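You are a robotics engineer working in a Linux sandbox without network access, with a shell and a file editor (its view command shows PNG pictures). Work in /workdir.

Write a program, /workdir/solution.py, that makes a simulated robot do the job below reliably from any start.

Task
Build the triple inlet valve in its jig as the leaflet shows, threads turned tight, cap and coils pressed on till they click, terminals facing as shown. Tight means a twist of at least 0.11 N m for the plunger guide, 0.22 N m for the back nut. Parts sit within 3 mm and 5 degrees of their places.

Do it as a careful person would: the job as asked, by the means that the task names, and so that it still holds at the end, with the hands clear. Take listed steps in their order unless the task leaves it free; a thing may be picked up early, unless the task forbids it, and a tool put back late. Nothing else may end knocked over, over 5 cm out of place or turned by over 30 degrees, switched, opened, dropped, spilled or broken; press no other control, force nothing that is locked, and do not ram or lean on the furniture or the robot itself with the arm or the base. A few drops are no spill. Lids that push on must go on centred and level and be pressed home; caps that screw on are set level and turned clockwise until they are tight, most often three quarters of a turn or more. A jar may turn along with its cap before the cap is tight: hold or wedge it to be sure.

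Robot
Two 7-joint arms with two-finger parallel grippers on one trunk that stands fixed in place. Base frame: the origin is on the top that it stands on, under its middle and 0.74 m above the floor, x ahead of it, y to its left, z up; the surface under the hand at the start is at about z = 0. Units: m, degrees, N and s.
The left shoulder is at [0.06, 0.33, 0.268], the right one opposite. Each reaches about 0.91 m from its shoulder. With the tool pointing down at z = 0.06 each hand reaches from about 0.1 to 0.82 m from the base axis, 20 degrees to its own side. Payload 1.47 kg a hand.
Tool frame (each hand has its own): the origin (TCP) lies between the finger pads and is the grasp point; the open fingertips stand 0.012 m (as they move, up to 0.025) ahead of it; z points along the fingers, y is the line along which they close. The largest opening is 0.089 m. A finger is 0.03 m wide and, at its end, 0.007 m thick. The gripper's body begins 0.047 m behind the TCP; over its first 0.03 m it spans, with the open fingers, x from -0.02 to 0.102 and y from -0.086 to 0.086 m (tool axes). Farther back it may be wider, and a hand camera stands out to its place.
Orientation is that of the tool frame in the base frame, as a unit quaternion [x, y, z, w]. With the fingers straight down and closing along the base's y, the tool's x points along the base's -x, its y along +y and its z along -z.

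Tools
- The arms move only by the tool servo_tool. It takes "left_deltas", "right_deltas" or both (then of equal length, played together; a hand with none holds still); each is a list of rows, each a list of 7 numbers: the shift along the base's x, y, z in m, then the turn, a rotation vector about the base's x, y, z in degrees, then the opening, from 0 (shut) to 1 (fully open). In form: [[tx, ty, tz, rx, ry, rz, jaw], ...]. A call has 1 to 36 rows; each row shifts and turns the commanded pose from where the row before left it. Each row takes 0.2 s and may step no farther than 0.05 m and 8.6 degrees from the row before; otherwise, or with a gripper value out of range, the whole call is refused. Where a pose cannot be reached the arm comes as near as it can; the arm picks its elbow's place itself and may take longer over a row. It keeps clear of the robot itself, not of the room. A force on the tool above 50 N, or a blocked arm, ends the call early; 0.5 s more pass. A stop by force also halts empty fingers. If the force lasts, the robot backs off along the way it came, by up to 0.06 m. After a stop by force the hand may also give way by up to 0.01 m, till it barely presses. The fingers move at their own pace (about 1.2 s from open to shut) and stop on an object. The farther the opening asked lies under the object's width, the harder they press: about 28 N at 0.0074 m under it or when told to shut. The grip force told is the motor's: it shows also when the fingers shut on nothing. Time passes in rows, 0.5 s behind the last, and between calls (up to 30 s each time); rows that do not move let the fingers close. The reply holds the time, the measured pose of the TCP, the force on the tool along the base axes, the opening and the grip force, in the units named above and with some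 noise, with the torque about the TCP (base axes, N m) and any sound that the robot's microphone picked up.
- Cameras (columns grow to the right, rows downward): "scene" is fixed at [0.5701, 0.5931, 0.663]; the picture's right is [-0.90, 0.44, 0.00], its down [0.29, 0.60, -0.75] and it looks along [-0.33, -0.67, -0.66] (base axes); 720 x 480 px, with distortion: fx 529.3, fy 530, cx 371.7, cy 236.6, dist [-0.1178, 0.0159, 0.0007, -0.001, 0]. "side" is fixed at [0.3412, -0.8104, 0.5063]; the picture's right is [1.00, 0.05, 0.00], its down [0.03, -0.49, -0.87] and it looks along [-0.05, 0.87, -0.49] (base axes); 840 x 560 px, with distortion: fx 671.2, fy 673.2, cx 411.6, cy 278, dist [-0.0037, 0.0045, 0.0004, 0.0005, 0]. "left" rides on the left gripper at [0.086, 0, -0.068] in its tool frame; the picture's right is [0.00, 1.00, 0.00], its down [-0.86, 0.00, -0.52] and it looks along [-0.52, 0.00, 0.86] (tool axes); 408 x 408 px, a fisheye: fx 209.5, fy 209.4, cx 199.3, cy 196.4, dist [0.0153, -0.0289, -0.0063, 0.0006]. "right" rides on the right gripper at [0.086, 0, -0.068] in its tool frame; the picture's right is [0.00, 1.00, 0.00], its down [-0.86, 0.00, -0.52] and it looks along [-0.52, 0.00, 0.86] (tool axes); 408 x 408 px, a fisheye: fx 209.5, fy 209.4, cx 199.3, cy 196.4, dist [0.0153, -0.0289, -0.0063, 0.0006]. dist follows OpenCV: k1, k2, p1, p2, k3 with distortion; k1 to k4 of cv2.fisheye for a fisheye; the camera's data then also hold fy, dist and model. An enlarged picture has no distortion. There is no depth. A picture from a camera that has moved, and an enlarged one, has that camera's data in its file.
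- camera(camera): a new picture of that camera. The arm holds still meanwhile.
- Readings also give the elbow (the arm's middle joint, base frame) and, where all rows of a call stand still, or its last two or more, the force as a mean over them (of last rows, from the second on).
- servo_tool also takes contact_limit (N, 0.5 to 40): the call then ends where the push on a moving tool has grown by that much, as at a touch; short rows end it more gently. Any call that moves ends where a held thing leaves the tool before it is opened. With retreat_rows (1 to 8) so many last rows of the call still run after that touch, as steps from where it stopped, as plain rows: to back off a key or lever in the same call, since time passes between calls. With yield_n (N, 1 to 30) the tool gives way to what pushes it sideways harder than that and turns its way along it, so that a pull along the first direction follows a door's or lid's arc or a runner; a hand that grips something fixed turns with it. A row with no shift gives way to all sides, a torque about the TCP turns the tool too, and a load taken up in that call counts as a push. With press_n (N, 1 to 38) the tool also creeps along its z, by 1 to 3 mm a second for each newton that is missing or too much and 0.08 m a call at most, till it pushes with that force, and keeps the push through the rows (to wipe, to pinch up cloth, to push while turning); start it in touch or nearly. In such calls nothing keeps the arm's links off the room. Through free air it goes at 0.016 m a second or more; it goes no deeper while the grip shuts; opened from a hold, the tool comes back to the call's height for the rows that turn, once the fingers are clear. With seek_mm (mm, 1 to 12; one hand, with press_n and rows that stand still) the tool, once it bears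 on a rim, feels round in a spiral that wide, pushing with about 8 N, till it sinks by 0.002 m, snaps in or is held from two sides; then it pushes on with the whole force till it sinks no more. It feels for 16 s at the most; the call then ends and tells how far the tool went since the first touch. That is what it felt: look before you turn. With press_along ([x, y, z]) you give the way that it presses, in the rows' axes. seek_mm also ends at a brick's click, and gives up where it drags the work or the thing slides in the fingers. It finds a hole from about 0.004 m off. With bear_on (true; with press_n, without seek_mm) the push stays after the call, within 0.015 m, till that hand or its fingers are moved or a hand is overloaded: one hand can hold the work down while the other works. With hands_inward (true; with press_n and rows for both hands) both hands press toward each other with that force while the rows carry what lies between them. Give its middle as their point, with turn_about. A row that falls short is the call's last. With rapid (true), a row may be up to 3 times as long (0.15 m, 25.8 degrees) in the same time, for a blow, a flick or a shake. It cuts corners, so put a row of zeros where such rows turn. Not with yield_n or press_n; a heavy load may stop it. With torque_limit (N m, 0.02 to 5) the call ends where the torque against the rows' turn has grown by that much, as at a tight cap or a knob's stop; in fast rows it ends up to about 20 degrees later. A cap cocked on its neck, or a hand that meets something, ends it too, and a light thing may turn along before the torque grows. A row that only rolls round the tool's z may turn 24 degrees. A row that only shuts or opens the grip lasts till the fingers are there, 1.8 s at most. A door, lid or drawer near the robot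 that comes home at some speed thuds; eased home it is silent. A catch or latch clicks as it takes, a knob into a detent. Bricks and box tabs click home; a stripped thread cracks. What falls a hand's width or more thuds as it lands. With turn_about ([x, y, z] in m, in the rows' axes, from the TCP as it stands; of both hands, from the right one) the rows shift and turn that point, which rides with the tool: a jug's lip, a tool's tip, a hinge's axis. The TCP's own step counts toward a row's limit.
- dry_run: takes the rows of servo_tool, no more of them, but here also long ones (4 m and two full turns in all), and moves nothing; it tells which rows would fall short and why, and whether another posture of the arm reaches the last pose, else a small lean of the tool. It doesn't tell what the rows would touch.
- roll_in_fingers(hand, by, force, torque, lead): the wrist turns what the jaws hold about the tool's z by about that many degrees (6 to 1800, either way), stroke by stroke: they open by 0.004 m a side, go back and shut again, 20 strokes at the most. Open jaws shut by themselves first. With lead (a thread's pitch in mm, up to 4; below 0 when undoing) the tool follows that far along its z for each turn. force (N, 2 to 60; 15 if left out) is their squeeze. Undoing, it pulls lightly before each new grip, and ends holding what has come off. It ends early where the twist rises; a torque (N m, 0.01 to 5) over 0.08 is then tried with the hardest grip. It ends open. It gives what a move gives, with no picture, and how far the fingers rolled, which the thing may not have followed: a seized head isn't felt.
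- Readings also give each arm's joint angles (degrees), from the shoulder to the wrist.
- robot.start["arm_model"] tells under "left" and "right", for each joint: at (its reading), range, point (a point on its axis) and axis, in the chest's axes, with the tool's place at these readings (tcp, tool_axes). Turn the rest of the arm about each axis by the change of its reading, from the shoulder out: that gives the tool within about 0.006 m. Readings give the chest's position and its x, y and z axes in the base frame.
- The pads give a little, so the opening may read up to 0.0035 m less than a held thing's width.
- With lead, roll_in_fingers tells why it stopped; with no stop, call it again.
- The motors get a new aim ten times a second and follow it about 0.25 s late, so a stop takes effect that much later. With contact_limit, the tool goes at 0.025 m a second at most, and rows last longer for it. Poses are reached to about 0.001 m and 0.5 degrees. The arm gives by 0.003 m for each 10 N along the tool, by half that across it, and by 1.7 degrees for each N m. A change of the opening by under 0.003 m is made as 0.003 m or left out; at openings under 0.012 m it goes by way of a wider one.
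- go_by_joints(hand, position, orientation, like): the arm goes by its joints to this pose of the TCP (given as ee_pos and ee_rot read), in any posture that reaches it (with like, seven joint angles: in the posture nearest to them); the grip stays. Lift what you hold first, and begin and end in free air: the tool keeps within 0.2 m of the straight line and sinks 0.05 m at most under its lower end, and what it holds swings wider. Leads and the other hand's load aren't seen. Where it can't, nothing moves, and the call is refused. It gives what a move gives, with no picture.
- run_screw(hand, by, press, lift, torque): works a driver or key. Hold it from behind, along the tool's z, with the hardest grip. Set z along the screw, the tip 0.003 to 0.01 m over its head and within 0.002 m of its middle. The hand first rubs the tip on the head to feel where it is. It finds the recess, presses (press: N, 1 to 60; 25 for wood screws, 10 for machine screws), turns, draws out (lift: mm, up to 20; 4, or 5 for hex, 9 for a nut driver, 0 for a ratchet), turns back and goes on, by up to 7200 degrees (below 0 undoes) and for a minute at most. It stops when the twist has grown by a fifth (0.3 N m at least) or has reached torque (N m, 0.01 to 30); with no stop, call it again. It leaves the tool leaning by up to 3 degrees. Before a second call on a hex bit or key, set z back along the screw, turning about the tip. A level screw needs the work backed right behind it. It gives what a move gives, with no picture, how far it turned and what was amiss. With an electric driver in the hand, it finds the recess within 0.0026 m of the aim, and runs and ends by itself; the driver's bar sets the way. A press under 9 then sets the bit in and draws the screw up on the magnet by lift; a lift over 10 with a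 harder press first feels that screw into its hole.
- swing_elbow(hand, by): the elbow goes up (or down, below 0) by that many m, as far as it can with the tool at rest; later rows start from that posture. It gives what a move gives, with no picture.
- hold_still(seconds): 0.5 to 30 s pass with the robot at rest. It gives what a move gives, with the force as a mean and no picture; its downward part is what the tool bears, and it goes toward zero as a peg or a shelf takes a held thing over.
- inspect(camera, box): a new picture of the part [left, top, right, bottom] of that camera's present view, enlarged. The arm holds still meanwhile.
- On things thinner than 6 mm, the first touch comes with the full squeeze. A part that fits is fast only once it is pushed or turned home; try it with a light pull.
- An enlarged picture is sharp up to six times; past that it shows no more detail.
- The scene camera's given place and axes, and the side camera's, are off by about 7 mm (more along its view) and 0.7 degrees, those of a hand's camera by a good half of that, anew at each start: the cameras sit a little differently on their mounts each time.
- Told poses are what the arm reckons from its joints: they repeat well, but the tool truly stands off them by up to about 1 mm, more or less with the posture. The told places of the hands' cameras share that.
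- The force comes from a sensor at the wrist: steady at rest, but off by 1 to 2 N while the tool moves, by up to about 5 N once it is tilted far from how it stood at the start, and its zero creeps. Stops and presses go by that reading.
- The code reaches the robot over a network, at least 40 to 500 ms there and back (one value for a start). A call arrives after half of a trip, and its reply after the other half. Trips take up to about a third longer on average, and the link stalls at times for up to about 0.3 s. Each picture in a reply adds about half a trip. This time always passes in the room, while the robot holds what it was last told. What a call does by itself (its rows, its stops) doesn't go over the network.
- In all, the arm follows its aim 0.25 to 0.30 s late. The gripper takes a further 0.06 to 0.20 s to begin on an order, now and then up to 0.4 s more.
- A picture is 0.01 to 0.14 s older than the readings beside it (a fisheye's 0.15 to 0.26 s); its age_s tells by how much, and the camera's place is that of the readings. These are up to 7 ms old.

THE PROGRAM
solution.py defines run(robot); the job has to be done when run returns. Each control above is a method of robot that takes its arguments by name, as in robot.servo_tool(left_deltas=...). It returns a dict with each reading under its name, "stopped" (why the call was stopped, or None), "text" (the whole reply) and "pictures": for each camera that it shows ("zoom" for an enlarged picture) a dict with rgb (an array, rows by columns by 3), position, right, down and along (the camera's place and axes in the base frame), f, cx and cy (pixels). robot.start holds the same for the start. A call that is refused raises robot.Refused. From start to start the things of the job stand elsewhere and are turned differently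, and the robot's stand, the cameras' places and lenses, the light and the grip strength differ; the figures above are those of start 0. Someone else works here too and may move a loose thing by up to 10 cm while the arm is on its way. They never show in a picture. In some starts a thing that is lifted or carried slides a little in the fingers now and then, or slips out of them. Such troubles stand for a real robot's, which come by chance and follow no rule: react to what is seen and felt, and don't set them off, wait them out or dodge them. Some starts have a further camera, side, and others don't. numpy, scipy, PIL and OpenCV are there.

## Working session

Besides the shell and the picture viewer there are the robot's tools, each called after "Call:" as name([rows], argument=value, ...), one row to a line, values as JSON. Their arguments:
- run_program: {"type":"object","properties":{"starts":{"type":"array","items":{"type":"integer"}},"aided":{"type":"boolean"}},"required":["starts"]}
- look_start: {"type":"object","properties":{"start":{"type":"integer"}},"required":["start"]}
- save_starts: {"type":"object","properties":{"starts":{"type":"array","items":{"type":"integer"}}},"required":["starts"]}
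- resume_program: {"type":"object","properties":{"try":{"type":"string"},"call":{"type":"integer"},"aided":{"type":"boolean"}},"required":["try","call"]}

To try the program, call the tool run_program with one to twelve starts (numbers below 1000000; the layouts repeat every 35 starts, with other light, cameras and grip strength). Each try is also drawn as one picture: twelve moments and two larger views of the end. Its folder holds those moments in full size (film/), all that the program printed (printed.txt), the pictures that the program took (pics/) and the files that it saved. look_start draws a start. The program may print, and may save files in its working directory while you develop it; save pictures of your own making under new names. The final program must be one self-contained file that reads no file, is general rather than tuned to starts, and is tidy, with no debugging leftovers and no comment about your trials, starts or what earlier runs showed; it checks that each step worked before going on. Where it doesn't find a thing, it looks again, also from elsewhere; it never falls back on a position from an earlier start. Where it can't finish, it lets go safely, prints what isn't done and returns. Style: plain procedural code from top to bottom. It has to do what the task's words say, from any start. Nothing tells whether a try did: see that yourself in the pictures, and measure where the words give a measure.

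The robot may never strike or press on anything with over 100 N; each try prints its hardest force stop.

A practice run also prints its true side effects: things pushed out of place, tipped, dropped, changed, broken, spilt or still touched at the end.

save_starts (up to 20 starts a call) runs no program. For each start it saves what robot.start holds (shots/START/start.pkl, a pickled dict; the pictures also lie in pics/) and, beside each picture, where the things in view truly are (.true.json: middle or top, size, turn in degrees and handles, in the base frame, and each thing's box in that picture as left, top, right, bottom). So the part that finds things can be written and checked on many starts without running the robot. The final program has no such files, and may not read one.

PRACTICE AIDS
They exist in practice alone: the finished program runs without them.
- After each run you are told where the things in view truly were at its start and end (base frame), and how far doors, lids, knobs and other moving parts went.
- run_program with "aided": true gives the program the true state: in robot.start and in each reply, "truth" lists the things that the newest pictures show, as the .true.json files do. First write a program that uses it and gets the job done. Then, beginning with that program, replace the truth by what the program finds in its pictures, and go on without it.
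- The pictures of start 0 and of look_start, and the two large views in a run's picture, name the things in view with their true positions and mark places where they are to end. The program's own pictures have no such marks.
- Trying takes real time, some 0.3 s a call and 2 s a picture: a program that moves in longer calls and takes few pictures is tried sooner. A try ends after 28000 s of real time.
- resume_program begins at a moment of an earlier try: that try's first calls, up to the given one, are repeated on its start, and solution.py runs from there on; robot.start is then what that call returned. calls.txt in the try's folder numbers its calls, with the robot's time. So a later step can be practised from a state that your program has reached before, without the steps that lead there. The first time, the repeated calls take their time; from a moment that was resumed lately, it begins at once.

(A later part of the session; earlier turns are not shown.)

```bash
cd /workdir; cat src/e_map.py src/f_arm.py src/g_survey.py
```

```text
# ---------------------------------------------------------------- room for the hand

SHOULDER = dict(left=np.array([60.0, 330.0]), right=np.array([60.0, -330.0]))
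TRAVEL_HEIGHT = 330.0
MAP = {}  # charts of the bench, and lists of places: where things got lost, not to be used, and looked at in vain


def note_ground(pics):
    """Notes where these pictures show bare mat and where paper, and takes the mat's outline for the bench's."""
    for pic in pics:
        mat, seen = from_above(pic, AIR, 0)
        MAP['bare'] = MAP.get('bare', False) | (mat > 0.5)
        if pic['tool'] is not None:
            MAP['views'] = MAP.get('views', 0.01) + seen
            MAP['bright'] = MAP.get('bright', 0) + from_above(pic, PAPER, 0)[0]
    labels = ndimage.label(cv2.erode(cv2.morphologyEx(np.uint8(MAP['bare']), cv2.MORPH_CLOSE, disc(2)), disc(12)))[0]
    inside = np.argwhere((labels > 0) & (np.bincount(labels.ravel())[labels] > 1500))
    corners = np.vstack([inside, np.transpose(map_cells(MAP['robot'])) // CELL])[:, ::-1]
    MAP['bench'] = cv2.fillConvexPoly(np.zeros(labels.shape, np.uint8), cv2.convexHull(np.int32(corners)), 1) > 0


def map_clutter():
    """Gives a height to all ground that is neither bare mat nor a known thing: bins, the leaflet, the walls."""
    heights = np.zeros(GROUND.shape[:2], np.float32)
    for jig in all_of('jig'):
        known = MAP['known'] = MAP.get('known', False) | (cv2.dilate(heights_of(THINGS), disc(8))[::CELL, ::CELL] > 0)
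        near_robot = (GROUND[..., 0] < 60) & (abs(GROUND[..., 1]) < 450)
        taken = cv2.morphologyEx(np.uint8(~(MAP['bare'] | known | near_robot)), cv2.MORPH_OPEN, disc(2))
        depth = ndimage.distance_transform_edt(cv2.morphologyEx(taken, cv2.MORPH_CLOSE, disc(3))) * CELL
        labels, count = ndimage.label(depth > 0)
        heights = np.clip(3.5 * ndimage.maximum(depth, labels, np.arange(count + 1)), 35, 160)[labels]
        solid = np.float32(depth > 0)
        paper = (cv2.blur(solid * np.float32(MAP['bright'] / MAP['views']), (81, 81)) > 0.25 * cv2.blur(solid, (81, 81))) & (heights > 100)
        ahead = cv2.line(np.zeros((141, 141), np.float32), (70, 70), np.int32(70.5 - 70 * jig['pose'][1::-1, 0]), 1)
        slope = 2.4 * CELL * 70 * cv2.filter2D(solid * paper, -1, ahead / ahead.sum())
        heights = solid * np.minimum(np.maximum(heights * ~paper, 20 + slope), 290)
    heights[~MAP['bench']] = 1000
    MAP['clutter'] = np.float32(np.kron(heights, np.ones((CELL, CELL))))
    map_room()


def map_room(but=None):
    """Height maps of all that stands about: a tight one for the fingers and a generous one for the rest."""
    heights = np.maximum(MAP['clutter'], heights_of([t for t in THINGS if t is not but]))
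    MAP['tight'] = cv2.dilate(heights, disc(2))
    MAP['loose'] = cv2.dilate(MAP['tight'], disc(6))


def tip_ahead(width):
    """How far the fingertips stand ahead of the TCP; they swing back as they open."""
    return np.sqrt(55 ** 2 - (width / 2 - 9) ** 2) - 29.8


def box_points(xs, ys, zs, step):
    axes = [np.linspace(a, b, int(abs(b - a) / step) + 2) for a, b in (xs, ys, zs)]
    points = np.stack(np.meshgrid(*axes, indexing='ij'), -1)
    shell = np.ones(points.shape[:3], bool)
    shell[1:-1, 1:-1, 1:-1] = False
    return points[shell]


HAND_BODY = np.vstack([box_points(*box, 11) for box in (
    ((-26, 26), (-52, 52), (-70, -47)), ((-38, 38), (-52, 52), (-150, -70)), ((-58, -33), (-17, 17), (-118, -80)),
    ((72, 108), (-18, 18), (-97, -63)), ((37, 90), (-8, 8), (-125, -90)), ((-42, 42), (-42, 42), (-300, -150)))])


def hand_points(width, opening=None):
    """Points of the fingers, as they close from an opening to a width, and of the rest of the hand."""
    inner, outer, tip = width / 2, (opening or width) / 2, tip_ahead(width)
    finger = np.vstack([box_points((-13.5, 13.5), (inner, outer + 7), (tip - 3, tip), 3),
                        box_points((-15.5, 15.5), (inner, outer + 7), (tip - 41, tip - 2.5), 3.5),
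                        box_points((-9, 9), (outer + 7, outer + 13.5), (tip - 45, tip - 8), 4)])
    knuckle = np.vstack([box_points((-14, 14), (outer, outer + 20 + 12 * k), (tip - 53 - 11 * k, tip - 42 - 11 * k), 11)
                         for k in range(3)])
    return np.vstack([finger, finger * [1, -1, 1]]), np.vstack([knuckle, knuckle * [1, -1, 1], HAND_BODY])


def gap_under(T, points, chart):
    points = apply(T, points)
    return (points[:, 2] - MAP[chart][map_cells(points)]).min()


def has_room(T, shape):
    return gap_under(T, shape[0], 'tight') > 1.2 and gap_under(T, shape[1], 'loose') > 8


def down(heading, lean=0.0):
    """The tool's rotation with its camera towards heading; a positive lean raises the camera's side."""
    return turn(z=heading) @ turn(x=180) @ turn(y=lean)


def stance(hand, T):
    """A tool pose as the wrist's bearing and distance from the shoulder, the TCP's height, twist and lean."""
    out = apply(T, (0, 0, -240))[:2] - SHOULDER[hand]
    bearing = np.degrees(np.arctan2(out[1], out[0]))
    twist = wrap(np.degrees(np.arctan2(T[1, 1], T[0, 1])) + 90 - bearing)
    return np.array([bearing, norm(out), T[2, 3], twist, np.degrees(np.arctan2(T[2, 0], -T[2, 2]))])


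def from_stance(hand, values):
    bearing, distance, height, twist, lean = values
    R = down(bearing + twist, lean)
    return pose(np.r_[SHOULDER[hand] + distance * turn(z=bearing)[:2, 0] + 240 * R[:2, 2], height], R)


def column_gap(T):
    """Roughly how much nearer to an arm's column the robot would let the gripper come."""
    out = min((T[:2, 3] - column for column in SHOULDER.values()), key=norm)
    return norm(out) - 95 - 42 * (unit(out) @ T[:2, 1]) ** 4


def comfortable(hand, T):
    bearing, distance, _, twist, _ = stance(hand, T)
    return (abs(bearing) < 150 and 175 < distance < 740 and abs(twist) < 163
            and column_gap(T) > -8 and stance(other(hand), T)[1] > 135)


def route(hand, start, goal, points, wound=0.0):
    """Waypoints that swing round the shoulder, lifted to clear whatever lies below; None if walled in.
    wound is the twist that the wrist's own joint tells at the start."""
    a, b = stance(hand, start), stance(hand, goal)
    if min(abs(a[3]), abs(wound)) > 110:
        a[3] = wound + wrap(a[3] - wound)
    length = max(np.radians(abs(b[0] - a[0])) * max(a[1], b[1]), norm(goal[:2, 3] - start[:2, 3]),
                 2.5 * abs(b[3] + b[0] - a[3] - a[0]), 3.5 * abs(b[4] - a[4]))
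    if length < 4:
        return [goal]
    count = int(length / 20) + 2
    way = [start] + [from_stance(hand, a + (b - a) * k / count) for k in range(1, count)] + [goal]
    heights = np.array([T[2, 3] + max(0.0, min(22, length) - gap_under(T, points, 'loose' if length > 12 else 'tight'))
                        for T in way])
    heights = ndimage.maximum_filter1d(heights, 3)
    heights = np.max([h - 20 * abs(np.arange(count + 1) - k) for k, h in enumerate(heights)], 0)
    if heights.max() > max(start[2, 3], goal[2, 3], TRAVEL_HEIGHT) + 1:
        return None
    return [shifted(T, UP * (h - T[2, 3])) for T, h in zip(way, heights)] + [goal]


# ---------------------------------------------------------------- moving and looking

HANDS = ('left', 'right')
SIDE_OF = dict(left=1, right=-1)
FULL_OPENING = 88.7
ARM = dict(left={}, right={})  # the newest readings, the opening asked, the camera's mount and the thing held
LINK = {}


class Setback(Exception):
    """A step did not go as planned; the job looks again and goes on from what it finds."""


def note(reply):
    """Keeps the readings. The aim is the commanded pose, drawn only part of the way to each measured one."""
    for hand in HANDS:
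        ARM[hand].update(pose=pose(1000 * np.array(reply[hand + '_ee_pos']),
                                   Rotation.from_quat(reply[hand + '_ee_rot']).as_matrix()),
                         width=1000 * reply[hand + '_gripper_width'], grip=reply[hand + '_gripper_force'],
                         force=np.array(reply[hand + '_contact_force']), joints=reply[hand + '_joint angles'])
        measured, aim = ARM[hand]['pose'], ARM[hand].get('aim', pose())
        miss = measured[:3, 3] - aim[:3, 3]
        ARM[hand]['aim'] = shifted(measured, -0.7 * miss * (norm(miss) < 1.6 and not reply.get('stopped')))
    LINK['clicked'] |= any(sound in str(reply.get('heard')) for sound in ('snap', 'click'))
    return reply


def told_eye(picture):
    axes = Rotation.from_matrix(np.column_stack([picture[k] for k in ('right', 'down', 'along')])).as_matrix()
    return pose(1000 * np.array(picture['position']), axes)


def straightened(shot):
    """A whole picture of any camera, without its lens's distortion."""
    lens = np.array([[shot['f'], 0, shot['cx']], [0, shot['fy'], shot['cy']], [0, 0, 1]])
    if shot['model'] == 'fisheye':
        f, rgb = 120.0, cv2.fisheye.undistortImage(shot['rgb'], lens, shot['dist'], Knew=np.c_[np.eye(3, 2) * 120, lens[:, 2]])
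    else:
        f, rgb = shot['f'], cv2.undistort(shot['rgb'], lens, shot['dist'])
    return dict(rgb=rgb, f=f, centre=lens[:2, 2], eye=told_eye(shot), tool=None)


def connect(robot):
    LINK.update(robot=robot, clicked=False, setbacks=0)
    note(robot.start)
    for hand, arm in ARM.items():
        lens = robot.start['pictures'][hand]
        arm.update(lens=lens, mount=inverse(arm['pose']) @ told_eye(lens), calibrated=False, jaw=FULL_OPENING, held=None)
    THINGS[:] = [dict(kind='mast', pose=pose(), score=1.0, loose=False)] + [
        dict(kind='column', pose=pose((*SHOULDER[hand], 0)), score=1.0, loose=False) for hand in HANDS]
    MAP.clear()
    MAP.update(lost=[], taken=[], empty=[])
    MAP['robot'] = np.vstack([apply(arm['pose'], HAND_BODY * 1.25) for arm in ARM.values()])
    note_ground([straightened(shot) for shot in robot.start['pictures'].values()])
    map_clutter()


def rows_along(hand, way, step, twist):
    rows, last = [], ARM[hand]['aim']
    for T in way:
        shift, spin = T[:3, 3] - last[:3, 3], turn_of(T[:3, :3] @ last[:3, :3].T)
        count = int(np.ceil(max(norm(shift) / step, norm(spin) / twist) - 1e-4))
        if count:
            rows += [[*map(float, shift / count / 1000), *map(float, spin / count), ARM[hand]['jaw'] / FULL_OPENING]] * count
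            last = T
    return rows


def still(hand, count):
    return [[0.0] * 6 + [ARM[hand]['jaw'] / FULL_OPENING]] * count


def play(hand, rows, **options):
    for k in range(0, len(rows), 36):
        reply = LINK['robot'].servo_tool(**{hand + '_deltas': rows[k:k + 36]}, **options)
        ARM[hand]['aim'] = shifted(ARM[hand]['aim'], 1000 * np.sum(rows[k:k + 36], 0)[:3])
        note(reply)
        if reply['stopped']:
            break
    return reply


def move(hand, way, step=30.0, twist=8.0, rest=1, **options):
    return play(hand, rows_along(hand, way, step, twist) + still(hand, rest), **options)


def set_opening(hand, width):
    ARM[hand]['jaw'] = float(np.clip(width, 0, FULL_OPENING))
    for _ in range(3):
        if not play(hand, still(hand, 2))['stopped']:
            break


def bulk(hand, width=None, held=None):
    """All points that travel with the tool."""
    held = held or ARM[hand]['held']
    fingers, rest = hand_points(width or max(ARM[hand]['width'], ARM[hand]['jaw']))
    load = [apply(held['in_hand'], MODELS[held['kind']]['rough'])] if held else []
    return np.vstack([fingers[::3], rest] + load)


def way_to(hand, goal, points=None):
    return route(hand, ARM[hand]['pose'], goal, bulk(hand) if points is None else points,
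                 SIDE_OF[hand] * ARM[hand]['joints'][6])


def reachable(hand, way):
    """Asks the robot whether the arm can follow these waypoints from where it stands."""
    if way is None:
        return False
    bends = [0.0] + [norm(a[:3, 3] - 2 * b[:3, 3] + c[:3, 3]) + 9 * (k % 3 == 0)
                     for k, (a, b, c) in enumerate(zip(way, way[1:], way[2:]))] + [1e9]
    rows = rows_along(hand, [way[k] for k in sorted(np.argsort(bends[-len(way):])[-30:])], 1000, 120)
    try:
        return not rows or 'fall short' not in LINK['robot'].dry_run(**{hand + '_deltas': rows[:36]})['text']
    except LINK['robot'].Refused:
        return False


def travel(hand, goal, rest=1):
    way = way_to(hand, goal)
    if way is None:
        raise Setback('there is no free way for the %s hand' % hand)
    reply = move(hand, way, rest=rest)
    if reply['stopped'] or norm(ARM[hand]['pose'][:3, 3] - goal[:3, 3]) > 6:
        raise Setback('the %s hand did not arrive: %s' % (hand, reply['stopped'] or 'it fell short'))


def park(hand):
    """Takes a hand out of the other one's way, to the outermost place that the bench has room for."""
    for bearing in SIDE_OF[hand] * np.array([45, 70, 95, 20, 0, -20]):
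        spot = from_stance(hand, (bearing, 280, TRAVEL_HEIGHT, -np.clip(bearing, -45, 45), 0))
        if norm(ARM[hand]['pose'] - spot) < 8:
            return
        if way_to(hand, spot):
            return travel(hand, spot, rest=0)


def other(hand):
    return HANDS[1 - HANDS.index(hand)]


def picture(hand, box, wide=False):
    arm = ARM[hand]
    shot = LINK['robot'].inspect(camera=hand, box=[float(v) for v in box])['pictures']['zoom']
    return dict(rgb=shot['rgb'], f=shot['f'], centre=np.array([shot['cx'], shot['cy']]), hand=hand, tool=arm['pose'],
                eye=arm['pose'] @ arm['mount'], width=arm['width'], wide=wide)


def close_up(hand, point, half, wide=False):
    """An enlarged picture that shows at least half (mm) to each side of a point."""
    lens, q = ARM[hand]['lens'], apply(inverse(ARM[hand]['pose'] @ ARM[hand]['mount']), point)
    angle = np.arctan2(norm(q[:2]), q[2])
    radius = lens['f'] * angle * (1 + sum(k * angle ** (2 * n + 2) for n, k in enumerate(lens['dist'])))
    size = np.clip(lens['f'] * np.arctan(half / norm(q)), 30, 150)
    centre = np.clip(np.array([lens['cx'], lens['cy']]) + radius * unit(q[:2]), size, 407 - size)
    return picture(hand, np.r_[centre - size, centre + size], wide)


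def tiles(hand):
    return [picture(hand, (u, v, u + 115, v + 115)) for v in (45, 140) for u in (90, 195)] + [
        picture(hand, (85, 45, 315, 275), wide=True)]


def viewpoint(hand, point, heading, lean, distance):
    """The tool pose whose camera looks straight at a point from a distance."""
    eye = pose((0, 0, 0), down(heading, lean)) @ ARM[hand]['mount']
    return pose(point - distance * eye[:3, 2] - eye[:3, 3], down(heading, lean))


def raised(hand, T, gap=15.0):
    return shifted(T, UP * max(0.0, gap - gap_under(T, bulk(hand), 'loose')))


def bearing_of(hand, point):
    return np.degrees(np.arctan2(*(point[:2] - SHOULDER[hand])[::-1]))


# ---------------------------------------------------------------- the first look round

DICE = np.random.default_rng(1)


def covered(hand, T, cells):
    """Which of these points of the ground the tiles show from a tool pose."""
    eye = T @ ARM[hand]['mount']
    q, sight = apply(inverse(eye), cells), eye[:2, 3] - cells[:, :2]
    seen = (abs(q[:, 0]) < 0.5 * q[:, 2]) & (q[:, 1] > -0.72 * q[:, 2]) & (q[:, 1] < 0.24 * q[:, 2])
    for post in (*SHOULDER.values(), np.array([-30.0, 0.0])):
        along = np.clip(((post - cells[:, :2]) * sight).sum(1) / (sight * sight).sum(1), 0, 1)
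        seen &= norm(cells[:, :2] + along[:, None] * sight - post, axis=1) > 55
    return seen


def survey(around, reach):
    """Pictures the mat within reach of a point from above, each place twice, from stations drawn afresh."""
    pics, cells = [], GROUND[::12, ::12].reshape(-1, 3)
    cells = cells[norm((cells - around)[:, :2], axis=1) < reach]
    wanted, hands = np.ones(len(cells)), HANDS if around[1] >= 0 else HANDS[::-1]
    for hand in hands:
        park(other(hand))
        set_opening(hand, FULL_OPENING)
        spots = [from_stance(hand, v) for v in DICE.uniform((-145, 200, TRAVEL_HEIGHT, -130, 0), (145, 680, TRAVEL_HEIGHT, 130, 0), (700, 5))]
        sights = np.array([covered(hand, T, cells) for T in spots], float)
        mine = (cells[:, 1] * SIDE_OF[hand] > -60) | (hand == hands[-1] or reach < 300)
        for _ in range(40):
            on_mat = ndimage.maximum_filter(MAP['bare'], 15) & MAP['bench']
            worth = sights @ (wanted * mine * on_mat[tuple(np.array(map_cells(cells)) // CELL)])
            effort = [norm((stance(hand, T) - stance(hand, ARM[hand]['pose'])) * (1, 0.2, 0, 0.5, 0)) for T in spots]
            order = np.argsort(-worth / (np.array(effort) + 150))
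            k = next((k for k in order[:150] if worth[k] > min(12, 0.1 * len(cells)) and way_to(hand, spots[k])), None)
            if k is None:
                break
            if reachable(hand, way_to(hand, spots[k])):
                travel(hand, spots[k], rest=2)
                pics += tiles(hand)
                wanted = np.where(sights[k] > 0, np.where(wanted == 1, 0.3, 0), wanted)
                note_ground(pics[-5:])
                map_clutter()
            sights[k] = 0
    return pics


def calibrate(hand):
    """Finds how the camera really sits on the hand, from views of the jig from several sides."""
    jig, arm, model = all_of('jig')[0], ARM[hand], MODELS['jig']
    aim = apply(jig['pose'], (15, 0, 20))
    park(other(hand))
    set_opening(hand, FULL_OPENING)
    pics = []
    for twist, lean, distance in ((135, 0, 215), (90, 25, 230), (45, 0, 200), (0, -12, 215), (0, 25, 200),
                                  (-45, 0, 240), (-90, 25, 200), (-90, 0, 215), (-135, 0, 215)):
        spot = raised(hand, viewpoint(hand, aim, bearing_of(hand, aim) + twist * SIDE_OF[hand], lean, distance))
        if comfortable(hand, spot) and reachable(hand, way_to(hand, spot)):
            travel(hand, spot, rest=3)
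            pics.append(close_up(hand, aim, 95, wide=True))
    if len(pics) < 4:
        raise Setback('the %s hand cannot look at the jig' % hand)
    T = jig['pose']
    for first in (True, False, False):
        views = []
        for pic in pics:
            pic['eye'], hidden = pic['tool'] @ arm['mount'], finger_blockers(pic)
            own = locate('jig', pic, [T], 20, jig, (8, 8, 8, 0.5, 0.5, 2))[1] if first else T
            views += [(pic, *m) for m in fit(model, own, [pic], (2, 2, 2, 0.5, 0.5, 0.5), [hidden])[2]]

        def misses(x):
            mount, place = arm['mount'] @ pose(x[:3], turn(*x[3:6])), T @ pose(x[6:9], turn(z=x[9]))
            return np.concatenate([((project(dict(pic, eye=pic['tool'] @ mount), apply(place, points)) - pixels)
                                    * normals).sum(1) * weights for pic, points, pixels, normals, weights in views])

        x = least_squares(misses, np.zeros(10), loss='soft_l1', f_scale=0.5).x
        arm['mount'], T = arm['mount'] @ pose(x[:3], turn(*x[3:6])), T @ pose(x[6:9], turn(z=x[9]))
    if np.median(abs(misses(np.zeros(10)))) > 0.5:
        raise Setback('the %s camera does not make out the jig' % hand)
    jig['pose'], arm['calibrated'] = T, True
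```

```bash
cd /workdir; cat src/h_grip.py src/i_handle.py
```

```text
# ---------------------------------------------------------------- choosing a grip

def grip_at(span, width, tip, across=None, x=0.0, give=9.0):
    """span: the heights between which the pads touch; tip: the height of the fingertips; across: the way the jaws
    close, None if any way round will do; give: how far under the width they are told to close."""
    return dict(line=np.array([(x, 0, z) for z in np.arange(*span, 0.5)]), width=width, tip=tip, across=across, give=give)


# The first grip of each kind is the one to mount it with; the others only serve to move it.
GRIPS = {
    'body': [grip_at((24, 44), 29.8, 28, (0, 1, 0), INLET), grip_at((46, 61), 25.2, 46.5, None, INLET)],
    'bracket': [grip_at((0, 9), 36, 2.2, (1, 0, 0))],
    'nut': [grip_at((0, 9.3), 37.4, 2.5)],
    'limiter': [grip_at((1, 10), 18, 5.5)],
    'filter': [grip_at((2, 14), 18, 8)],
    'cap': [grip_at((0, 17), 31, 7)],
    'diaphragm': [grip_at((5.5, 13), 13, 7.5, give=3), grip_at((0.5, 5), 18.1, 1.5, give=3)],
    'plunger': [grip_at((1, 21), 8, 10)],
    'guide': [grip_at((19, 46), 12.9, 23), grip_at((1, 17), 30.6, 4), grip_at((21.5, 26), 49, 0, (0, 0, 1))],
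    'coil': [grip_at((0, 26.5), 31, 11, (0, 1, 0))] + [grip_at((2, 25), 41.5, 11, (x, 0.87, 0), give=19) for x in (0.5, -0.5)],
}
HOVER = 55.0


def above(T, height=HOVER):
    return shifted(T, height * UP)


def grasps(thing, grips, leans, shifts):
    """Tool poses that have room to take the thing, each as deep as it can be, with a cost and its grip."""
    P, model, found = thing['pose'], MODELS[thing['kind']], []
    standing = abs(P[2, 2]) > 0.9
    for order, grip in enumerate(grips):
        line, tip, shape = apply(P, grip['line']), tip_ahead(grip['width']), hand_points(grip['width'], grip['width'] + 8)
        pads = hand_points(grip['width'] + 3)[0]
        across = P[:3, :3] @ grip['across'] if grip['across'] else np.cross(P[:3, 2], UP)
        headings = np.degrees(np.arctan2(across[1], across[0])) + np.array([90, 270] if abs(across[2]) < 0.3 else [])
        if standing and not grip['across']:
            headings = np.arange(0, 360, 15)
        deepest = grip['line'][:, 2].mean() - grip['tip'] if P[2, 2] > 0.9 else 10
        for heading, lean, shift in itertools.product(headings, leans, shifts):
            R = down(heading, lean)
            for depth in np.arange(deepest, deepest - 14, -1):
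                T = pose(line.mean(0) - R @ (shift, 0, tip - depth), R)
                q = apply(inverse(T), line)
                touch = 0.5 * ((abs(q[:, 0]) < 13.5) & (q[:, 2] < tip)).sum()
                if touch > 3.4 and has_room(T, shape) and not colour_at(model, apply(inverse(P) @ T, pads)).any():
                    snug = not has_room(T, hand_points(grip['width'], grip['width'] + 16))
                    found.append((order + snug + abs(lean) / 40 + abs(shift) / 6 + 6 / touch + 0.1 * (deepest - depth), T, grip))
                    break
    return found


def strain(hand, T):
    """How awkward a tool pose is for the arm."""
    bearing, distance, _, twist, _ = stance(hand, T)
    inward = -turn(z=bearing)[:, 0] @ T[:3, 2]
    return (((distance - 400) / 200) ** 2 + (twist / 120) ** 2 + (bearing / 110) ** 2 + 3 * inward ** 2
            + (max(0, 25 - column_gap(T)) + max(0, 205 - distance) + max(0, 205 - stance(other(hand), T)[1])) / 10)


def endings(hand, held, goals, sweep=(0,)):
    """The goals that this hold can serve and the tool's pose at each, the easiest first.
    The hand must have room there when it is turned by each angle of sweep."""
    width, found = held['grip']['width'], []
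    shape = hand_points(width + 4, width + (18 if len(sweep) > 1 else 4))
    for k, goal in enumerate(goals):
        end = goal @ inverse(held['in_hand'])
        turned = [end @ pose((0, 0, 0), turn(z=angle)) for angle in sweep]
        if abs(end[2, 1]) < 0.1 and end[2, 2] < -0.22 and all(comfortable(hand, E) and has_room(E, shape) for E in turned):
            found.append((strain(hand, end) + 2 * k / len(goals) * (norm((goals[0] - goals[-1])[:, 3]) > 10), goal, end))
    return [(goal, end) for _, goal, end in sorted(found, key=lambda e: e[0])]


def can_reach(hand, T, refused):
    """Asks whether the arm can come down to a tool pose, unless it has refused one much like it."""
    traits = np.r_[stance(hand, T), min(column_gap(T), 25)]
    if len(refused) > 50 or any((abs(traits - known) < (8, 15, 50, 30, 6, 4)).all() for known in refused):
        return False
    way = way_to(hand, above(T))
    if way:
        park(other(hand))
        if reachable(hand, way + [T]):
            return True
    refused.append(traits)
    return False


def goal_for(hand, held, goals, sweep, refused):
    return next((goal for goal, end in endings(hand, held, goals, sweep) if can_reach(hand, end, refused)), None)


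def plan(thing, options, goals, sweep=(0,)):
    """Chooses a hand and one of the grasps that can serve a goal; after a setback it is readier to try another."""
    picks = [(cost + strain(hand, T) + ((norm(goals[0][:2, 3] - SHOULDER[hand]) - 400) / 200) ** 2
              + DICE.uniform(0, LINK['setbacks']), hand, T, grip)
             for cost, T, grip in options for hand in HANDS if comfortable(hand, T)]
    refused = dict(left=[], right=[])
    for _, hand, T, grip in sorted(picks, key=lambda p: p[0]):
        held = dict(kind=thing['kind'], in_hand=inverse(T) @ thing['pose'], grip=grip, share=0.0)
        if (endings(hand, held, goals, sweep) and can_reach(hand, T, refused[hand])
                and goal_for(hand, held, goals, sweep, refused[hand]) is not None):
            return hand, held
    return None, None


def free_spots(near):
    """Places on the mat with room all round, the handiest first."""
    ground, jig = GROUND[::2, ::2], all_of('jig')[0]['pose'][:3, 3]
    free = MAP['tight'][::2 * CELL, ::2 * CELL] < 1
    for point in MAP['taken']:
        free &= norm((ground - point)[..., :2], axis=-1) > 20
    room = ndimage.distance_transform_edt(free) * 2 * CELL
    handy = np.min([abs(norm(ground[..., :2] - s, axis=-1) - 380) for s in SHOULDER.values()], 0)
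    merit = np.minimum(room, 85) - 0.1 * handy - 0.05 * norm(ground - near, axis=-1) - 0.08 * norm(ground - jig, axis=-1)
    peaks = (merit == ndimage.maximum_filter(merit, 25)) & (room > 40) & (ground[..., 0] > 120)
    return ground[peaks][np.argsort(-merit[peaks])[:6]]


# ---------------------------------------------------------------- picking up and putting down

def look_at(thing, hand):
    """Brings what is known of a loose thing and its neighbours up to date from a close picture."""
    kind, middle = thing['kind'], middle_of(thing)
    pic = close_up(hand, middle, MODELS[kind]['radius'] + 22)
    score, T = locate(kind, pic, [thing['pose']], 8, thing)
    if score < SURE:
        score, T = max((score + 0.02, T), search(kind, [pic], middle, 15, True, thing), key=lambda s: s[0])
    if score < LIKELY - 0.03:
        forget(thing)
        MAP['lost'].append(middle)
        MAP['empty'].append((kind, middle))
        raise Setback('the %s is not where it was seen' % kind)
    thing.update(pose=T, score=max(score, SURE + 0.01))
    for near in THINGS:
        if near['loose'] and near is not thing and in_frame(pic, project(pic, middle_of(near)), 40):
            score, T = locate(near['kind'], pic, [near['pose']], 4, near)
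            near['pose'] = T if score > LIKELY + 0.04 else near['pose']


def fit_held(hand, slack, axes):
    """Where the picture shows the held thing, in the tool's frame, and the share of its edges that it shows."""
    held = ARM[hand]['held']
    model, expected = MODELS[held['kind']], ARM[hand]['pose'] @ held['in_hand']
    pic = close_up(hand, apply(expected, model['middle']), model['radius'] + 8)
    T, share, _ = fit(model, expected, [pic], slack, [finger_blockers(pic)], axes, start=1.0)
    return inverse(pic['tool']) @ T, share


def grips_it(hand):
    arm, grip = ARM[hand], ARM[hand]['held']['grip']
    return arm['grip'] > 0.8 and min(-5, 4 - grip['give']) < arm['width'] - grip['width'] < 2.8


def pick_up(thing, hand, held):
    """Looks once more, takes the thing and lifts it. Gives False, untouched, if the plan no longer suits it."""
    arm, grip, planned = ARM[hand], held['grip'], thing['pose']
    map_room()
    set_opening(hand, max(grip['width'] + 25, 55))
    travel(hand, raised(hand, above(planned @ inverse(held['in_hand']))), rest=3)
    look_at(thing, hand)
    grasp = thing['pose'] @ inverse(held['in_hand'])
    map_room(but=thing)
    opening = next((grip['width'] + extra for extra in (14, 10, 7)
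                    if has_room(above(grasp, 0.5), hand_points(grip['width'], grip['width'] + extra))), None)
    if opening is None or norm(turn_of(thing['pose'] @ inverse(planned))) > 12:
        return False
    set_opening(hand, opening)
    move(hand, [above(grasp, 25)])
    if move(hand, [grasp], step=5, contact_limit=5)['stopped'] and arm['pose'][2, 3] > grasp[2, 3] + 1.5:
        forget(thing)
        MAP['lost'].append(grasp[:3, 3])
        raise Setback('the fingers met something on their way to the %s' % thing['kind'])
    set_opening(hand, grip['width'] - grip['give'])
    forget(thing)
    arm['held'] = held
    held['in_hand'] = inverse(arm['pose']) @ thing['pose']
    held['in_hand'][1, 3] -= apply(held['in_hand'], grip['line']).mean(0)[1]
    if not grips_it(hand):
        raise Setback('the fingers did not close on the %s' % thing['kind'])
    yaw_slack = 3 if LOOKS[thing['kind']]['spin'] or abs(planned[2, 2]) < 0.9 else 0
    held['in_hand'], held['share'] = fit_held(hand, (1.5, 1.5, 0, 0, 0, yaw_slack), np.eye(3))
    if move(hand, [above(arm['pose'])], step=15, rest=0)['stopped'] or not grips_it(hand):
        raise Setback('the %s did not come up' % thing['kind'])
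    map_room()
    return True


def has_slid(hand):
    """Compares the held thing's place in the fingers with where it was, and notes the new one if it has moved."""
    held, axes = ARM[hand]['held'], ARM[hand]['pose'][:3, :3]
    if not grips_it(hand):
        raise Setback('the %s slipped out of the fingers' % held['kind'])
    now, share = fit_held(hand, (2, 0.3, 0.3, 0, 3, 0), axes)
    corners = MODELS[held['kind']]['rough']
    slid = norm(apply(now, corners) - apply(held['in_hand'], corners), axis=1).mean() > 0.9 or share < 0.7 * held['share']
    if slid:
        held['in_hand'] = fit_held(hand, (4, 0.3, 4, 0, 10, 0), axes)[0]
    return slid


def let_go(hand, at):
    """Opens the fingers, notes the thing in this pose and draws the hand up."""
    arm = ARM[hand]
    held, arm['held'] = arm['held'], None
    thing = dict(kind=held['kind'], pose=at, score=1.0, loose=True)
    THINGS.append(thing)
    set_opening(hand, held['grip']['width'] + 6)
    move(hand, [above(arm['pose'])], step=15, rest=0)
    map_room()
    return thing


def put_down(hand, goals):
    """Sets the held thing on the mat in the handiest of these poses; gives None if the arm can serve none."""
    held = ARM[hand]['held']
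    goal = goal_for(hand, held, goals, (0,), [])
    if goal is None:
        return None
    travel(hand, above(goal @ inverse(held['in_hand'])), rest=3)
    has_slid(hand)
    end = goal @ inverse(held['in_hand'])
    move(hand, [above(end, 15)])
    move(hand, [above(end, -2.5)], step=4, contact_limit=3)
    if ARM[hand]['pose'][2, 3] > end[2, 3] + 7:
        MAP['taken'].append(goal[:3, 3])
        raise Setback('something lies where the %s was to stand' % held['kind'])
    return let_go(hand, goal)


def rest_goals(kind, up, near):
    """Poses on free mat with this side up. What lies on its side is laid across the nearer arm's reach."""
    tipped, goals = rest_turns(kind, up)[0], []
    for spot in free_spots(near):
        outward = unit(min((spot[:2] - s for s in SHOULDER.values()), key=norm))
        turns = [turn(z=yaw) @ tipped for yaw in np.arange(0, 360, 20) + DICE.uniform(0, 20)]
        goals += [resting(kind, R, spot) for R in turns if abs(up[2]) > 0.9 or abs(R[:2, 2] @ outward) < 0.5]
    return goals


def set_aside(hand):
    """Puts the held thing down on free mat, on the side that is nearest to how it hangs."""
    held = ARM[hand]['held']
    now, looks = ARM[hand]['pose'] @ held['in_hand'], LOOKS[held['kind']]
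    for up in sorted(np.array(looks['rests'] + looks['odd'], float), key=lambda r: -r @ now[2, :3]):
        thing = put_down(hand, rest_goals(held['kind'], up, now[:3, 3]))
        if thing:
            return thing
    raise Setback('there is no place to put the %s down' % held['kind'])


def shift(thing):
    """Stands the thing up if a hand can, or else takes it into the open; gives it as it then lies, or None."""
    kind, up = thing['kind'], thing['pose'][2, :3]
    map_room(but=thing)
    options = grasps(thing, GRIPS[kind], (0, 15, -15, 30, -30, -37, 45, 52, 60), (0, 5, -5, 10, -10))
    rests = [np.array(r, float) for r in LOOKS[kind]['rests'] + LOOKS[kind]['odd'] if r[2] > up[2] + 0.5]
    for rest in sorted(rests, key=lambda r: -r[2]) + [up]:
        if rest is up:
            MAP['taken'].append(middle_of(thing))
        goals = rest_goals(kind, rest, middle_of(thing))
        hand, held = plan(thing, options if goals else [], goals)
        if hand:
            return (put_down(hand, goals) or set_aside(hand)) if pick_up(thing, hand, held) else thing
    return None


def make_way(thing):
    """Moves a neighbour that may keep the hands from the thing."""
    def gap(t):
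        return norm(middle_of(t) - middle_of(thing)) - MODELS[t['kind']]['radius']

    if not any(map(shift, sorted((t for t in THINGS if t['loose'] and t is not thing and gap(t) < 90), key=gap)[:3])):
        raise Setback('no hand can get at the %s' % thing['kind'])
    return thing


def fetch(thing, goals, sweep):
    """Ends holding the thing in its mounting grip; gives the hand and the goal that it can serve."""
    for _ in range(8):
        map_room(but=thing)
        options = grasps(thing, GRIPS[thing['kind']][:1], [0], [0, 5, -5]) if thing['pose'][2, 2] > 0.98 else []
        hand, held = plan(thing, options, goals, sweep)
        if not hand:
            thing = shift(thing) or make_way(thing)
        elif pick_up(thing, hand, held):
            goal = goal_for(hand, held, goals, sweep, [])
            if goal is not None:
                return hand, goal
            thing = set_aside(hand)
    raise Setback('the %s could not be brought into a good grip' % thing['kind'])


def free_hands():
    """After a setback: draws the hands up, notes where a thing got lost and puts down what is still held."""
    for hand, arm in ARM.items():
        play(hand, still(hand, 2))
        if arm['held'] and not grips_it(hand):
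            MAP['lost'].append(arm['pose'][:3, 3])
            set_opening(hand, max(arm['width'], arm['held']['grip']['width']) + 6)
            arm['held'] = None
        if arm['pose'][2, 3] < 150:
            move(hand, [above(arm['pose'])], step=10, rest=0)
        map_room()
        if arm['held']:
            set_aside(hand)
```

```bash
cd /workdir; cat src/j_mount.py src/z_run.py; cat dev/mk.py dev/sub.py dev/st.py dev/rep.sh dev/show.sh; ls dev
```

```text
# ---------------------------------------------------------------- mounting

ANY_YAW = range(0, 360, 15)
# Heights of a part's foot in the body's frame (the body's own in the jig's). seat: when home; entry: where it first
# meets the valve; engaged: under which it has found its way in; lowest: how far the fingers take it.
# twist: what it is tightened to, in N m; soft: it bears only a light push.
PLACES = {
    'body': dict(seat=8, entry=30, engaged=10, lowest=6, yaws=[0]),
    'bracket': dict(seat=37.1, entry=54.7, engaged=39, lowest=35, yaws=[0, 180]),
    'nut': dict(seat=46.2, entry=61.7, engaged=55, lowest=48, yaws=ANY_YAW, twist=0.3),
    'limiter': dict(seat=36.2, entry=61.7, engaged=59.5, lowest=57.8, yaws=ANY_YAW),
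    'filter': dict(seat=47.2, entry=61.7, engaged=58, lowest=55.3, yaws=ANY_YAW),
    'cap': dict(seat=56.8, entry=61.7, engaged=58, lowest=54, yaws=ANY_YAW, clicks=True),
    'diaphragm': dict(seat=36.2, entry=41.8, engaged=38.5, lowest=35.8, yaws=ANY_YAW, soft=True),
    'plunger': dict(seat=42.7, entry=49.2, engaged=45.5, lowest=42, yaws=ANY_YAW, soft=True),
    'guide': dict(seat=34, entry=72.6, engaged=41, lowest=34, yaws=ANY_YAW, twist=0.16),
    'coil': dict(seat=52, entry=81, engaged=60, lowest=50, yaws=[0], clicks=True),
}
STROKE, PITCH = 120, 2.0
STEPS = [('body', (0, 0))] + [(kind, (INLET, 0)) for kind in ('bracket', 'nut', 'limiter', 'filter', 'cap')] + [
    (kind, (0, y)) for kind in ('diaphragm', 'plunger', 'guide', 'coil') for y in CUPS]


def base_of(kind):
    return all_of('jig' if kind == 'body' else 'body', loose=False)[0]


def sight_base(hand, base, spot):
    """Fits the jig or the body afresh, as this hand sees it now; gives the frame of the spot on it."""
    pic, held = close_up(hand, apply(base['pose'], (*spot, 36)), 95 if base['kind'] == 'jig' else 55), ARM[hand]['held']
    hidden = blockers_in(pic, base) + ([(MODELS[held['kind']], pic['tool'] @ held['in_hand'])] if held else [])
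    T, share, _ = fit(MODELS[base['kind']], base['pose'], [pic], (1.5, 1.5, 0, 0, 0, 0.3), [hidden], start=1.0)
    if share < 0.25:
        raise Setback('the %s cannot be made out' % base['kind'])
    for thing in THINGS:
        if thing is not base and thing['kind'] in PLACES and not thing['loose']:
            thing['pose'] = T @ inverse(base['pose']) @ thing['pose']
    base['pose'] = T
    return T @ pose((*spot, 0))


def tips_at(axis, height, width, rotation):
    """The tool pose on an axis that has its fingertips at this height."""
    return pose(axis[:3, 3] + UP * (height + tip_ahead(width)), rotation)


def lower_onto(hand, base, spot, facing):
    """Carries the held part over its place and lowers it till it is engaged; gives its axis and its foot's height."""
    arm, held = ARM[hand], ARM[hand]['held']
    place = PLACES[held['kind']]

    def tool_at(height):
        return base['pose'] @ pose((*spot, height), facing) @ inverse(held['in_hand'])

    def foot():
        return (inverse(base['pose']) @ arm['pose'] @ held['in_hand'])[2, 3]

    travel(hand, tool_at(place['entry'] + 35), rest=3)
    if has_slid(hand):
        if tool_at(0)[2, 2] > -0.97:
            raise Setback('the %s has turned in the fingers' % held['kind'])
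        move(hand, [tool_at(place['entry'] + 35)], rest=3)
    axis = sight_base(hand, base, spot)
    move(hand, [tool_at(place['entry'] + 12)], step=15)
    move(hand, [tool_at(place['entry'] + 3)], step=5)
    LINK['clicked'] = False
    move(hand, [tool_at(place['lowest'])], step=3, contact_limit=3 if 'soft' in place else 4)
    if foot() > place['engaged'] and grips_it(hand):
        play(hand, still(hand, 3), press_n=4 if 'soft' in place else 9, seek_mm=3, press_along=[0, 0, -1])
    if foot() > place['engaged'] + 3 * ('clicks' in place) or not grips_it(hand):
        raise Setback('the %s did not go into its place' % held['kind'])
    return axis, foot()


def screw_down(hand, kind, axis, height, rotation):
    """Turns the part on this axis clockwise in short strokes, until it takes the twist that it is to have."""
    place, grip = PLACES[kind], GRIPS[kind][0]
    set_opening(hand, grip['width'] + 10)
    move(hand, [above(ARM[hand]['pose'], 5)])
    for _ in range(20):
        move(hand, [tips_at(axis, height + grip['tip'], grip['width'], turn(z=STROKE / 2) @ rotation)], step=12, twist=20, rest=0)
        reply = note(LINK['robot'].roll_in_fingers(hand=hand, by=STROKE, force=25, torque=place['twist'], lead=PITCH))
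        if 'torque asked' in reply['text']:
            return True
        height = max(height - PITCH * STROKE / 360, place['seat'])
    return False


def press_till_click(hand):
    for force in (14, 24, 31, 37):
        if not LINK['clicked']:
            play(hand, still(hand, 8), press_n=force, press_along=[0, 0, -1])
    return LINK['clicked']


def press_on_top(hand, kind, axis, height, rotation):
    """Pushes a part down with the fingertips; on a coil they stand astride the guide."""
    top, width = height + MODELS[kind]['rough'][:, 2].max(), 17 if kind == 'coil' else 0
    set_opening(hand, width)
    move(hand, [tips_at(axis, top + 20, width, rotation)])
    move(hand, [tips_at(axis, top + 7, width, rotation)], step=7)
    move(hand, [tips_at(axis, top - 4, width, rotation)], step=2, contact_limit=3)
    if 'clicks' in PLACES[kind]:
        press_till_click(hand)


def sight_seat(hand, thing, base, spot, rotation):
    """Draws the hand up and tells how far over its seat the thing stands; a thing that is not there counts as lost."""
    kind, place, grip = thing['kind'], PLACES[thing['kind']], GRIPS[thing['kind']][0]
    gripped = thing['pose'] @ pose((grip['line'][0, 0], 0, max(place['lowest'] - place['seat'], 0)))
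    lookout = tips_at(gripped, grip['tip'] + HOVER, 0, rotation)
    move(hand, [above(ARM[hand]['pose'], lookout[2, 3] - ARM[hand]['pose'][2, 3]), lookout], step=15, twist=20)
    set_opening(hand, 70)
    sight_base(hand, base, spot)
    pic = close_up(hand, middle_of(thing), MODELS[kind]['radius'] + 15)
    score, T = max((locate(kind, pic, [above(thing['pose'], rise)], 0, thing, (0.4, 0.4, 3, 0, 0, 4)) for rise in (0, 3, 6, 10)),
                   key=lambda s: s[0])
    if score < 0.45:
        forget(thing)
        MAP['lost'].append(middle_of(thing))
        raise Setback('the %s is not in its place' % kind)
    return T[2, 3] - thing['pose'][2, 3]


def mount(thing, spot):
    """Puts a part in its place, makes it fast in the way that it needs, and looks whether it is home."""
    kind = thing['kind']
    place, base = PLACES[kind], base_of(kind)
    goals = [base['pose'] @ pose((*spot, max(place['seat'], place['lowest'])), turn(z=yaw)) for yaw in place['yaws']]
    hand, goal = fetch(thing, goals, range(-STROKE // 2, STROKE // 2 + 1, 30) if 'twist' in place else (0,))
    facing = (inverse(base['pose']) @ goal)[:3, :3]
    axis, height = lower_onto(hand, base, spot, facing)
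    rotation, fast = down(yaw_of(ARM[hand]['pose'])), True
    if 'clicks' in place:
        fast = press_till_click(hand)
    if 'twist' in place:
        fast = screw_down(hand, kind, axis, height, rotation)
    thing = let_go(hand, axis @ pose((0, 0, place['seat']), facing))
    thing['loose'] = False
    if kind == 'diaphragm':
        press_on_top(hand, kind, axis, place['seat'], rotation)
    for again in range(3):
        rise = sight_seat(hand, thing, base, spot, rotation)
        if rise < 2.2 and (fast or again and 'clicks' in place):
            return
        if 'twist' in place:
            fast = screw_down(hand, kind, axis, place['seat'] + max(rise, 0), rotation)
        elif 'clicks' in place or kind == 'diaphragm':
            press_on_top(hand, kind, axis, place['seat'] + rise, rotation)
        else:
            break
    move(hand, [above(ARM[hand]['pose'])], step=12, rest=0)
    thing.update(pose=above(thing['pose'], rise), loose='twist' not in place and 'clicks' not in place)
    raise Setback('the %s does not go home' % kind)


# ---------------------------------------------------------------- the job

WHOLE_BENCH = (np.array([250.0, 0, 0]), 1000)


def missing():
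    return [kind for kind in LOOKS if kind != 'stand' and len(all_of(kind)) < LOOKS[kind]['count']]


def look_round():
    """Finds the jig, sets the cameras right on it, and then finds all the rest."""
    for hand in HANDS:
        move(hand, [above(ARM[hand]['pose'], TRAVEL_HEIGHT - ARM[hand]['pose'][2, 3])], rest=0)
    pics = survey(*WHOLE_BENCH)
    find_things(pics, ['jig', 'body'])
    if not all_of('jig'):
        raise Setback('the jig is not to be seen')
    map_clutter()
    for hand in HANDS[::-1]:
        calibrate(hand)
    for pic in pics:
        pic['eye'] = pic['tool'] @ ARM[pic['hand']]['mount']
    for body in all_of('body'):
        forget(body)
    find_things(pics, list(LOOKS)[1:])
    map_clutter()
    if missing():
        look_again(*WHOLE_BENCH)


def look_again(around, reach):
    find_things(survey(around, reach), missing(), odd=True)
    map_clutter()


def next_part(kind):
    """A loose part of this kind, the least troublesome and nearest one; it looks again for what has gone astray."""
    while MAP['lost'] and missing():
        look_again(MAP['lost'].pop() * (1, 1, 0), 170)
    MAP['lost'].clear()
    if not all_of(kind, loose=True) and kind in missing():
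        look_again(*WHOLE_BENCH)
    if not all_of(kind, loose=True):
        raise Setback('no loose %s is to be found' % kind)
    thing = min(all_of(kind, loose=True), key=lambda t: (t.get('tries', 0), norm(middle_of(t) - base_of(kind)['pose'][:3, 3])))
    thing['tries'] = thing.get('tries', 0) + 1
    return thing


def take_step(kind, spot):
    if not all(arm['calibrated'] for arm in ARM.values()):
        look_round()
    for thing in [t for t in THINGS if t['loose'] and floor_at(middle_of(t)) and kind == 'body' != t['kind'] and 'tries' not in t]:
        thing['tries'] = 0
        shift(thing)
    mount(next_part(kind), spot)


def run(robot):
    connect(robot)
    steps = list(STEPS)
    while steps and LINK['setbacks'] < 8:
        try:
            if LINK['setbacks']:
                free_hands()
            take_step(*steps[0])
            steps, LINK['setbacks'] = steps[1:], 0
        except (Setback, robot.Refused) as trouble:
            LINK['setbacks'] += 1
            print('Setback with the %s: %s.' % (steps[0][0], trouble))
    for _ in range(3):
        try:
            free_hands()
            for hand in HANDS:
                park(hand)
            break
        except (Setback, robot.Refused) as trouble:
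            print('Setback in clearing the hands: %s.' % trouble)
    print('Not done: %s.' % ', '.join(kind for kind, _ in steps) if steps else 'The valve is built.')
# usage: mk.py [stop=N] [from=RUNDIR:step] [extra.py]
import sys,glob,ast
s=''.join(open(f).read() for f in sorted(glob.glob('/workdir/src/[a-z]_*.py')))+open('/workdir/dev/harness.py').read()
for a in sys.argv[1:]:
    if a.startswith('stop='): s+="DEV['stop']=%d\n"%int(a[5:])
    elif a.startswith('from='):
        r,n=a[5:].split(':'); c,st=open(glob.glob(f'/workdir/runs/{r}*')[0]+f'/state_{n}.txt').read().split(' ',1); s+="DEV['state']=%r\n"%st; print('resume at call',c)
    else: s+=open(a).read()
ast.parse(s); open('/workdir/solution.py','w').write(s); print(len(s))
def sub(f,a,b,n=1):
    import glob
    f=glob.glob('/workdir/src/%s_*.py'%f)[0] if len(f)==1 else f
    s=open(f).read(); assert s.count(a)>=1,(f,a); assert n==0 or s.count(a)==1,('many',a); open(f,'w').write(s.replace(a,b))
exec(open('/workdir/dev/lib.py').read())
import zlib,base64
def load_state(run,n):
    s=pickle.loads(zlib.decompress(base64.b85decode(open(glob.glob(f'/workdir/runs/{run}*')[0]+f'/state_{n}.txt').read().split(' ',1)[1])))
    THINGS[:]=s['things']; MAP.update(s['map'])
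    for h in HANDS: ARM[h].update(s['arm'][h])
    map_clutter()
# usage: rep.sh RUN  -> short report per start
for d in /workdir/runs/$1*; do echo "== $(basename $d) $(grep -E '^END' $d/log.txt)"; grep -E '^(SEAT|LOWER|SLID|PRINT)|seek_mm' $d/log.txt | sed -E 's/^[0-9]+ t[0-9]+ .*seek_mm.*/seek/; s/^LOWER (....)[a-z]* (.)[a-z]* foot/\1 \2/; s/^SEAT [a-z]* [a-z]* rise (.*) score 0(.*)/(\1 \2)/' | tr '\n' ' ' | cut -c1-${2:-1500}; echo; done
show () 
{ 
    awk -v a=$2 -v b=$3 '{n=$1+0; if($1 ~ /^[0-9]+$/) c=n} c>=a && c<=b' runs/$1/log.txt | grep -v -E "locate|   fit" | cut -c1-${4:-200}
}
a.png
b.png
base.py
build.sh
cal0.py
cal1.py
cal_left0.npy
cal_right0.npy
e1.py
e2.py
e3.py
e4.py
e5.py
e6.py
fits.py
harness.py
lib.py
mk.py
mos.py
polar.py
prof.py
q.py
rect.py
refine.py
rep.sh
sheet.py
show.sh
st.py
sub.py
t1.py
t2.py
t3.py
t4.py
t5.py
test_find.py
topview.py
truth.py
util.py
x1.py
```

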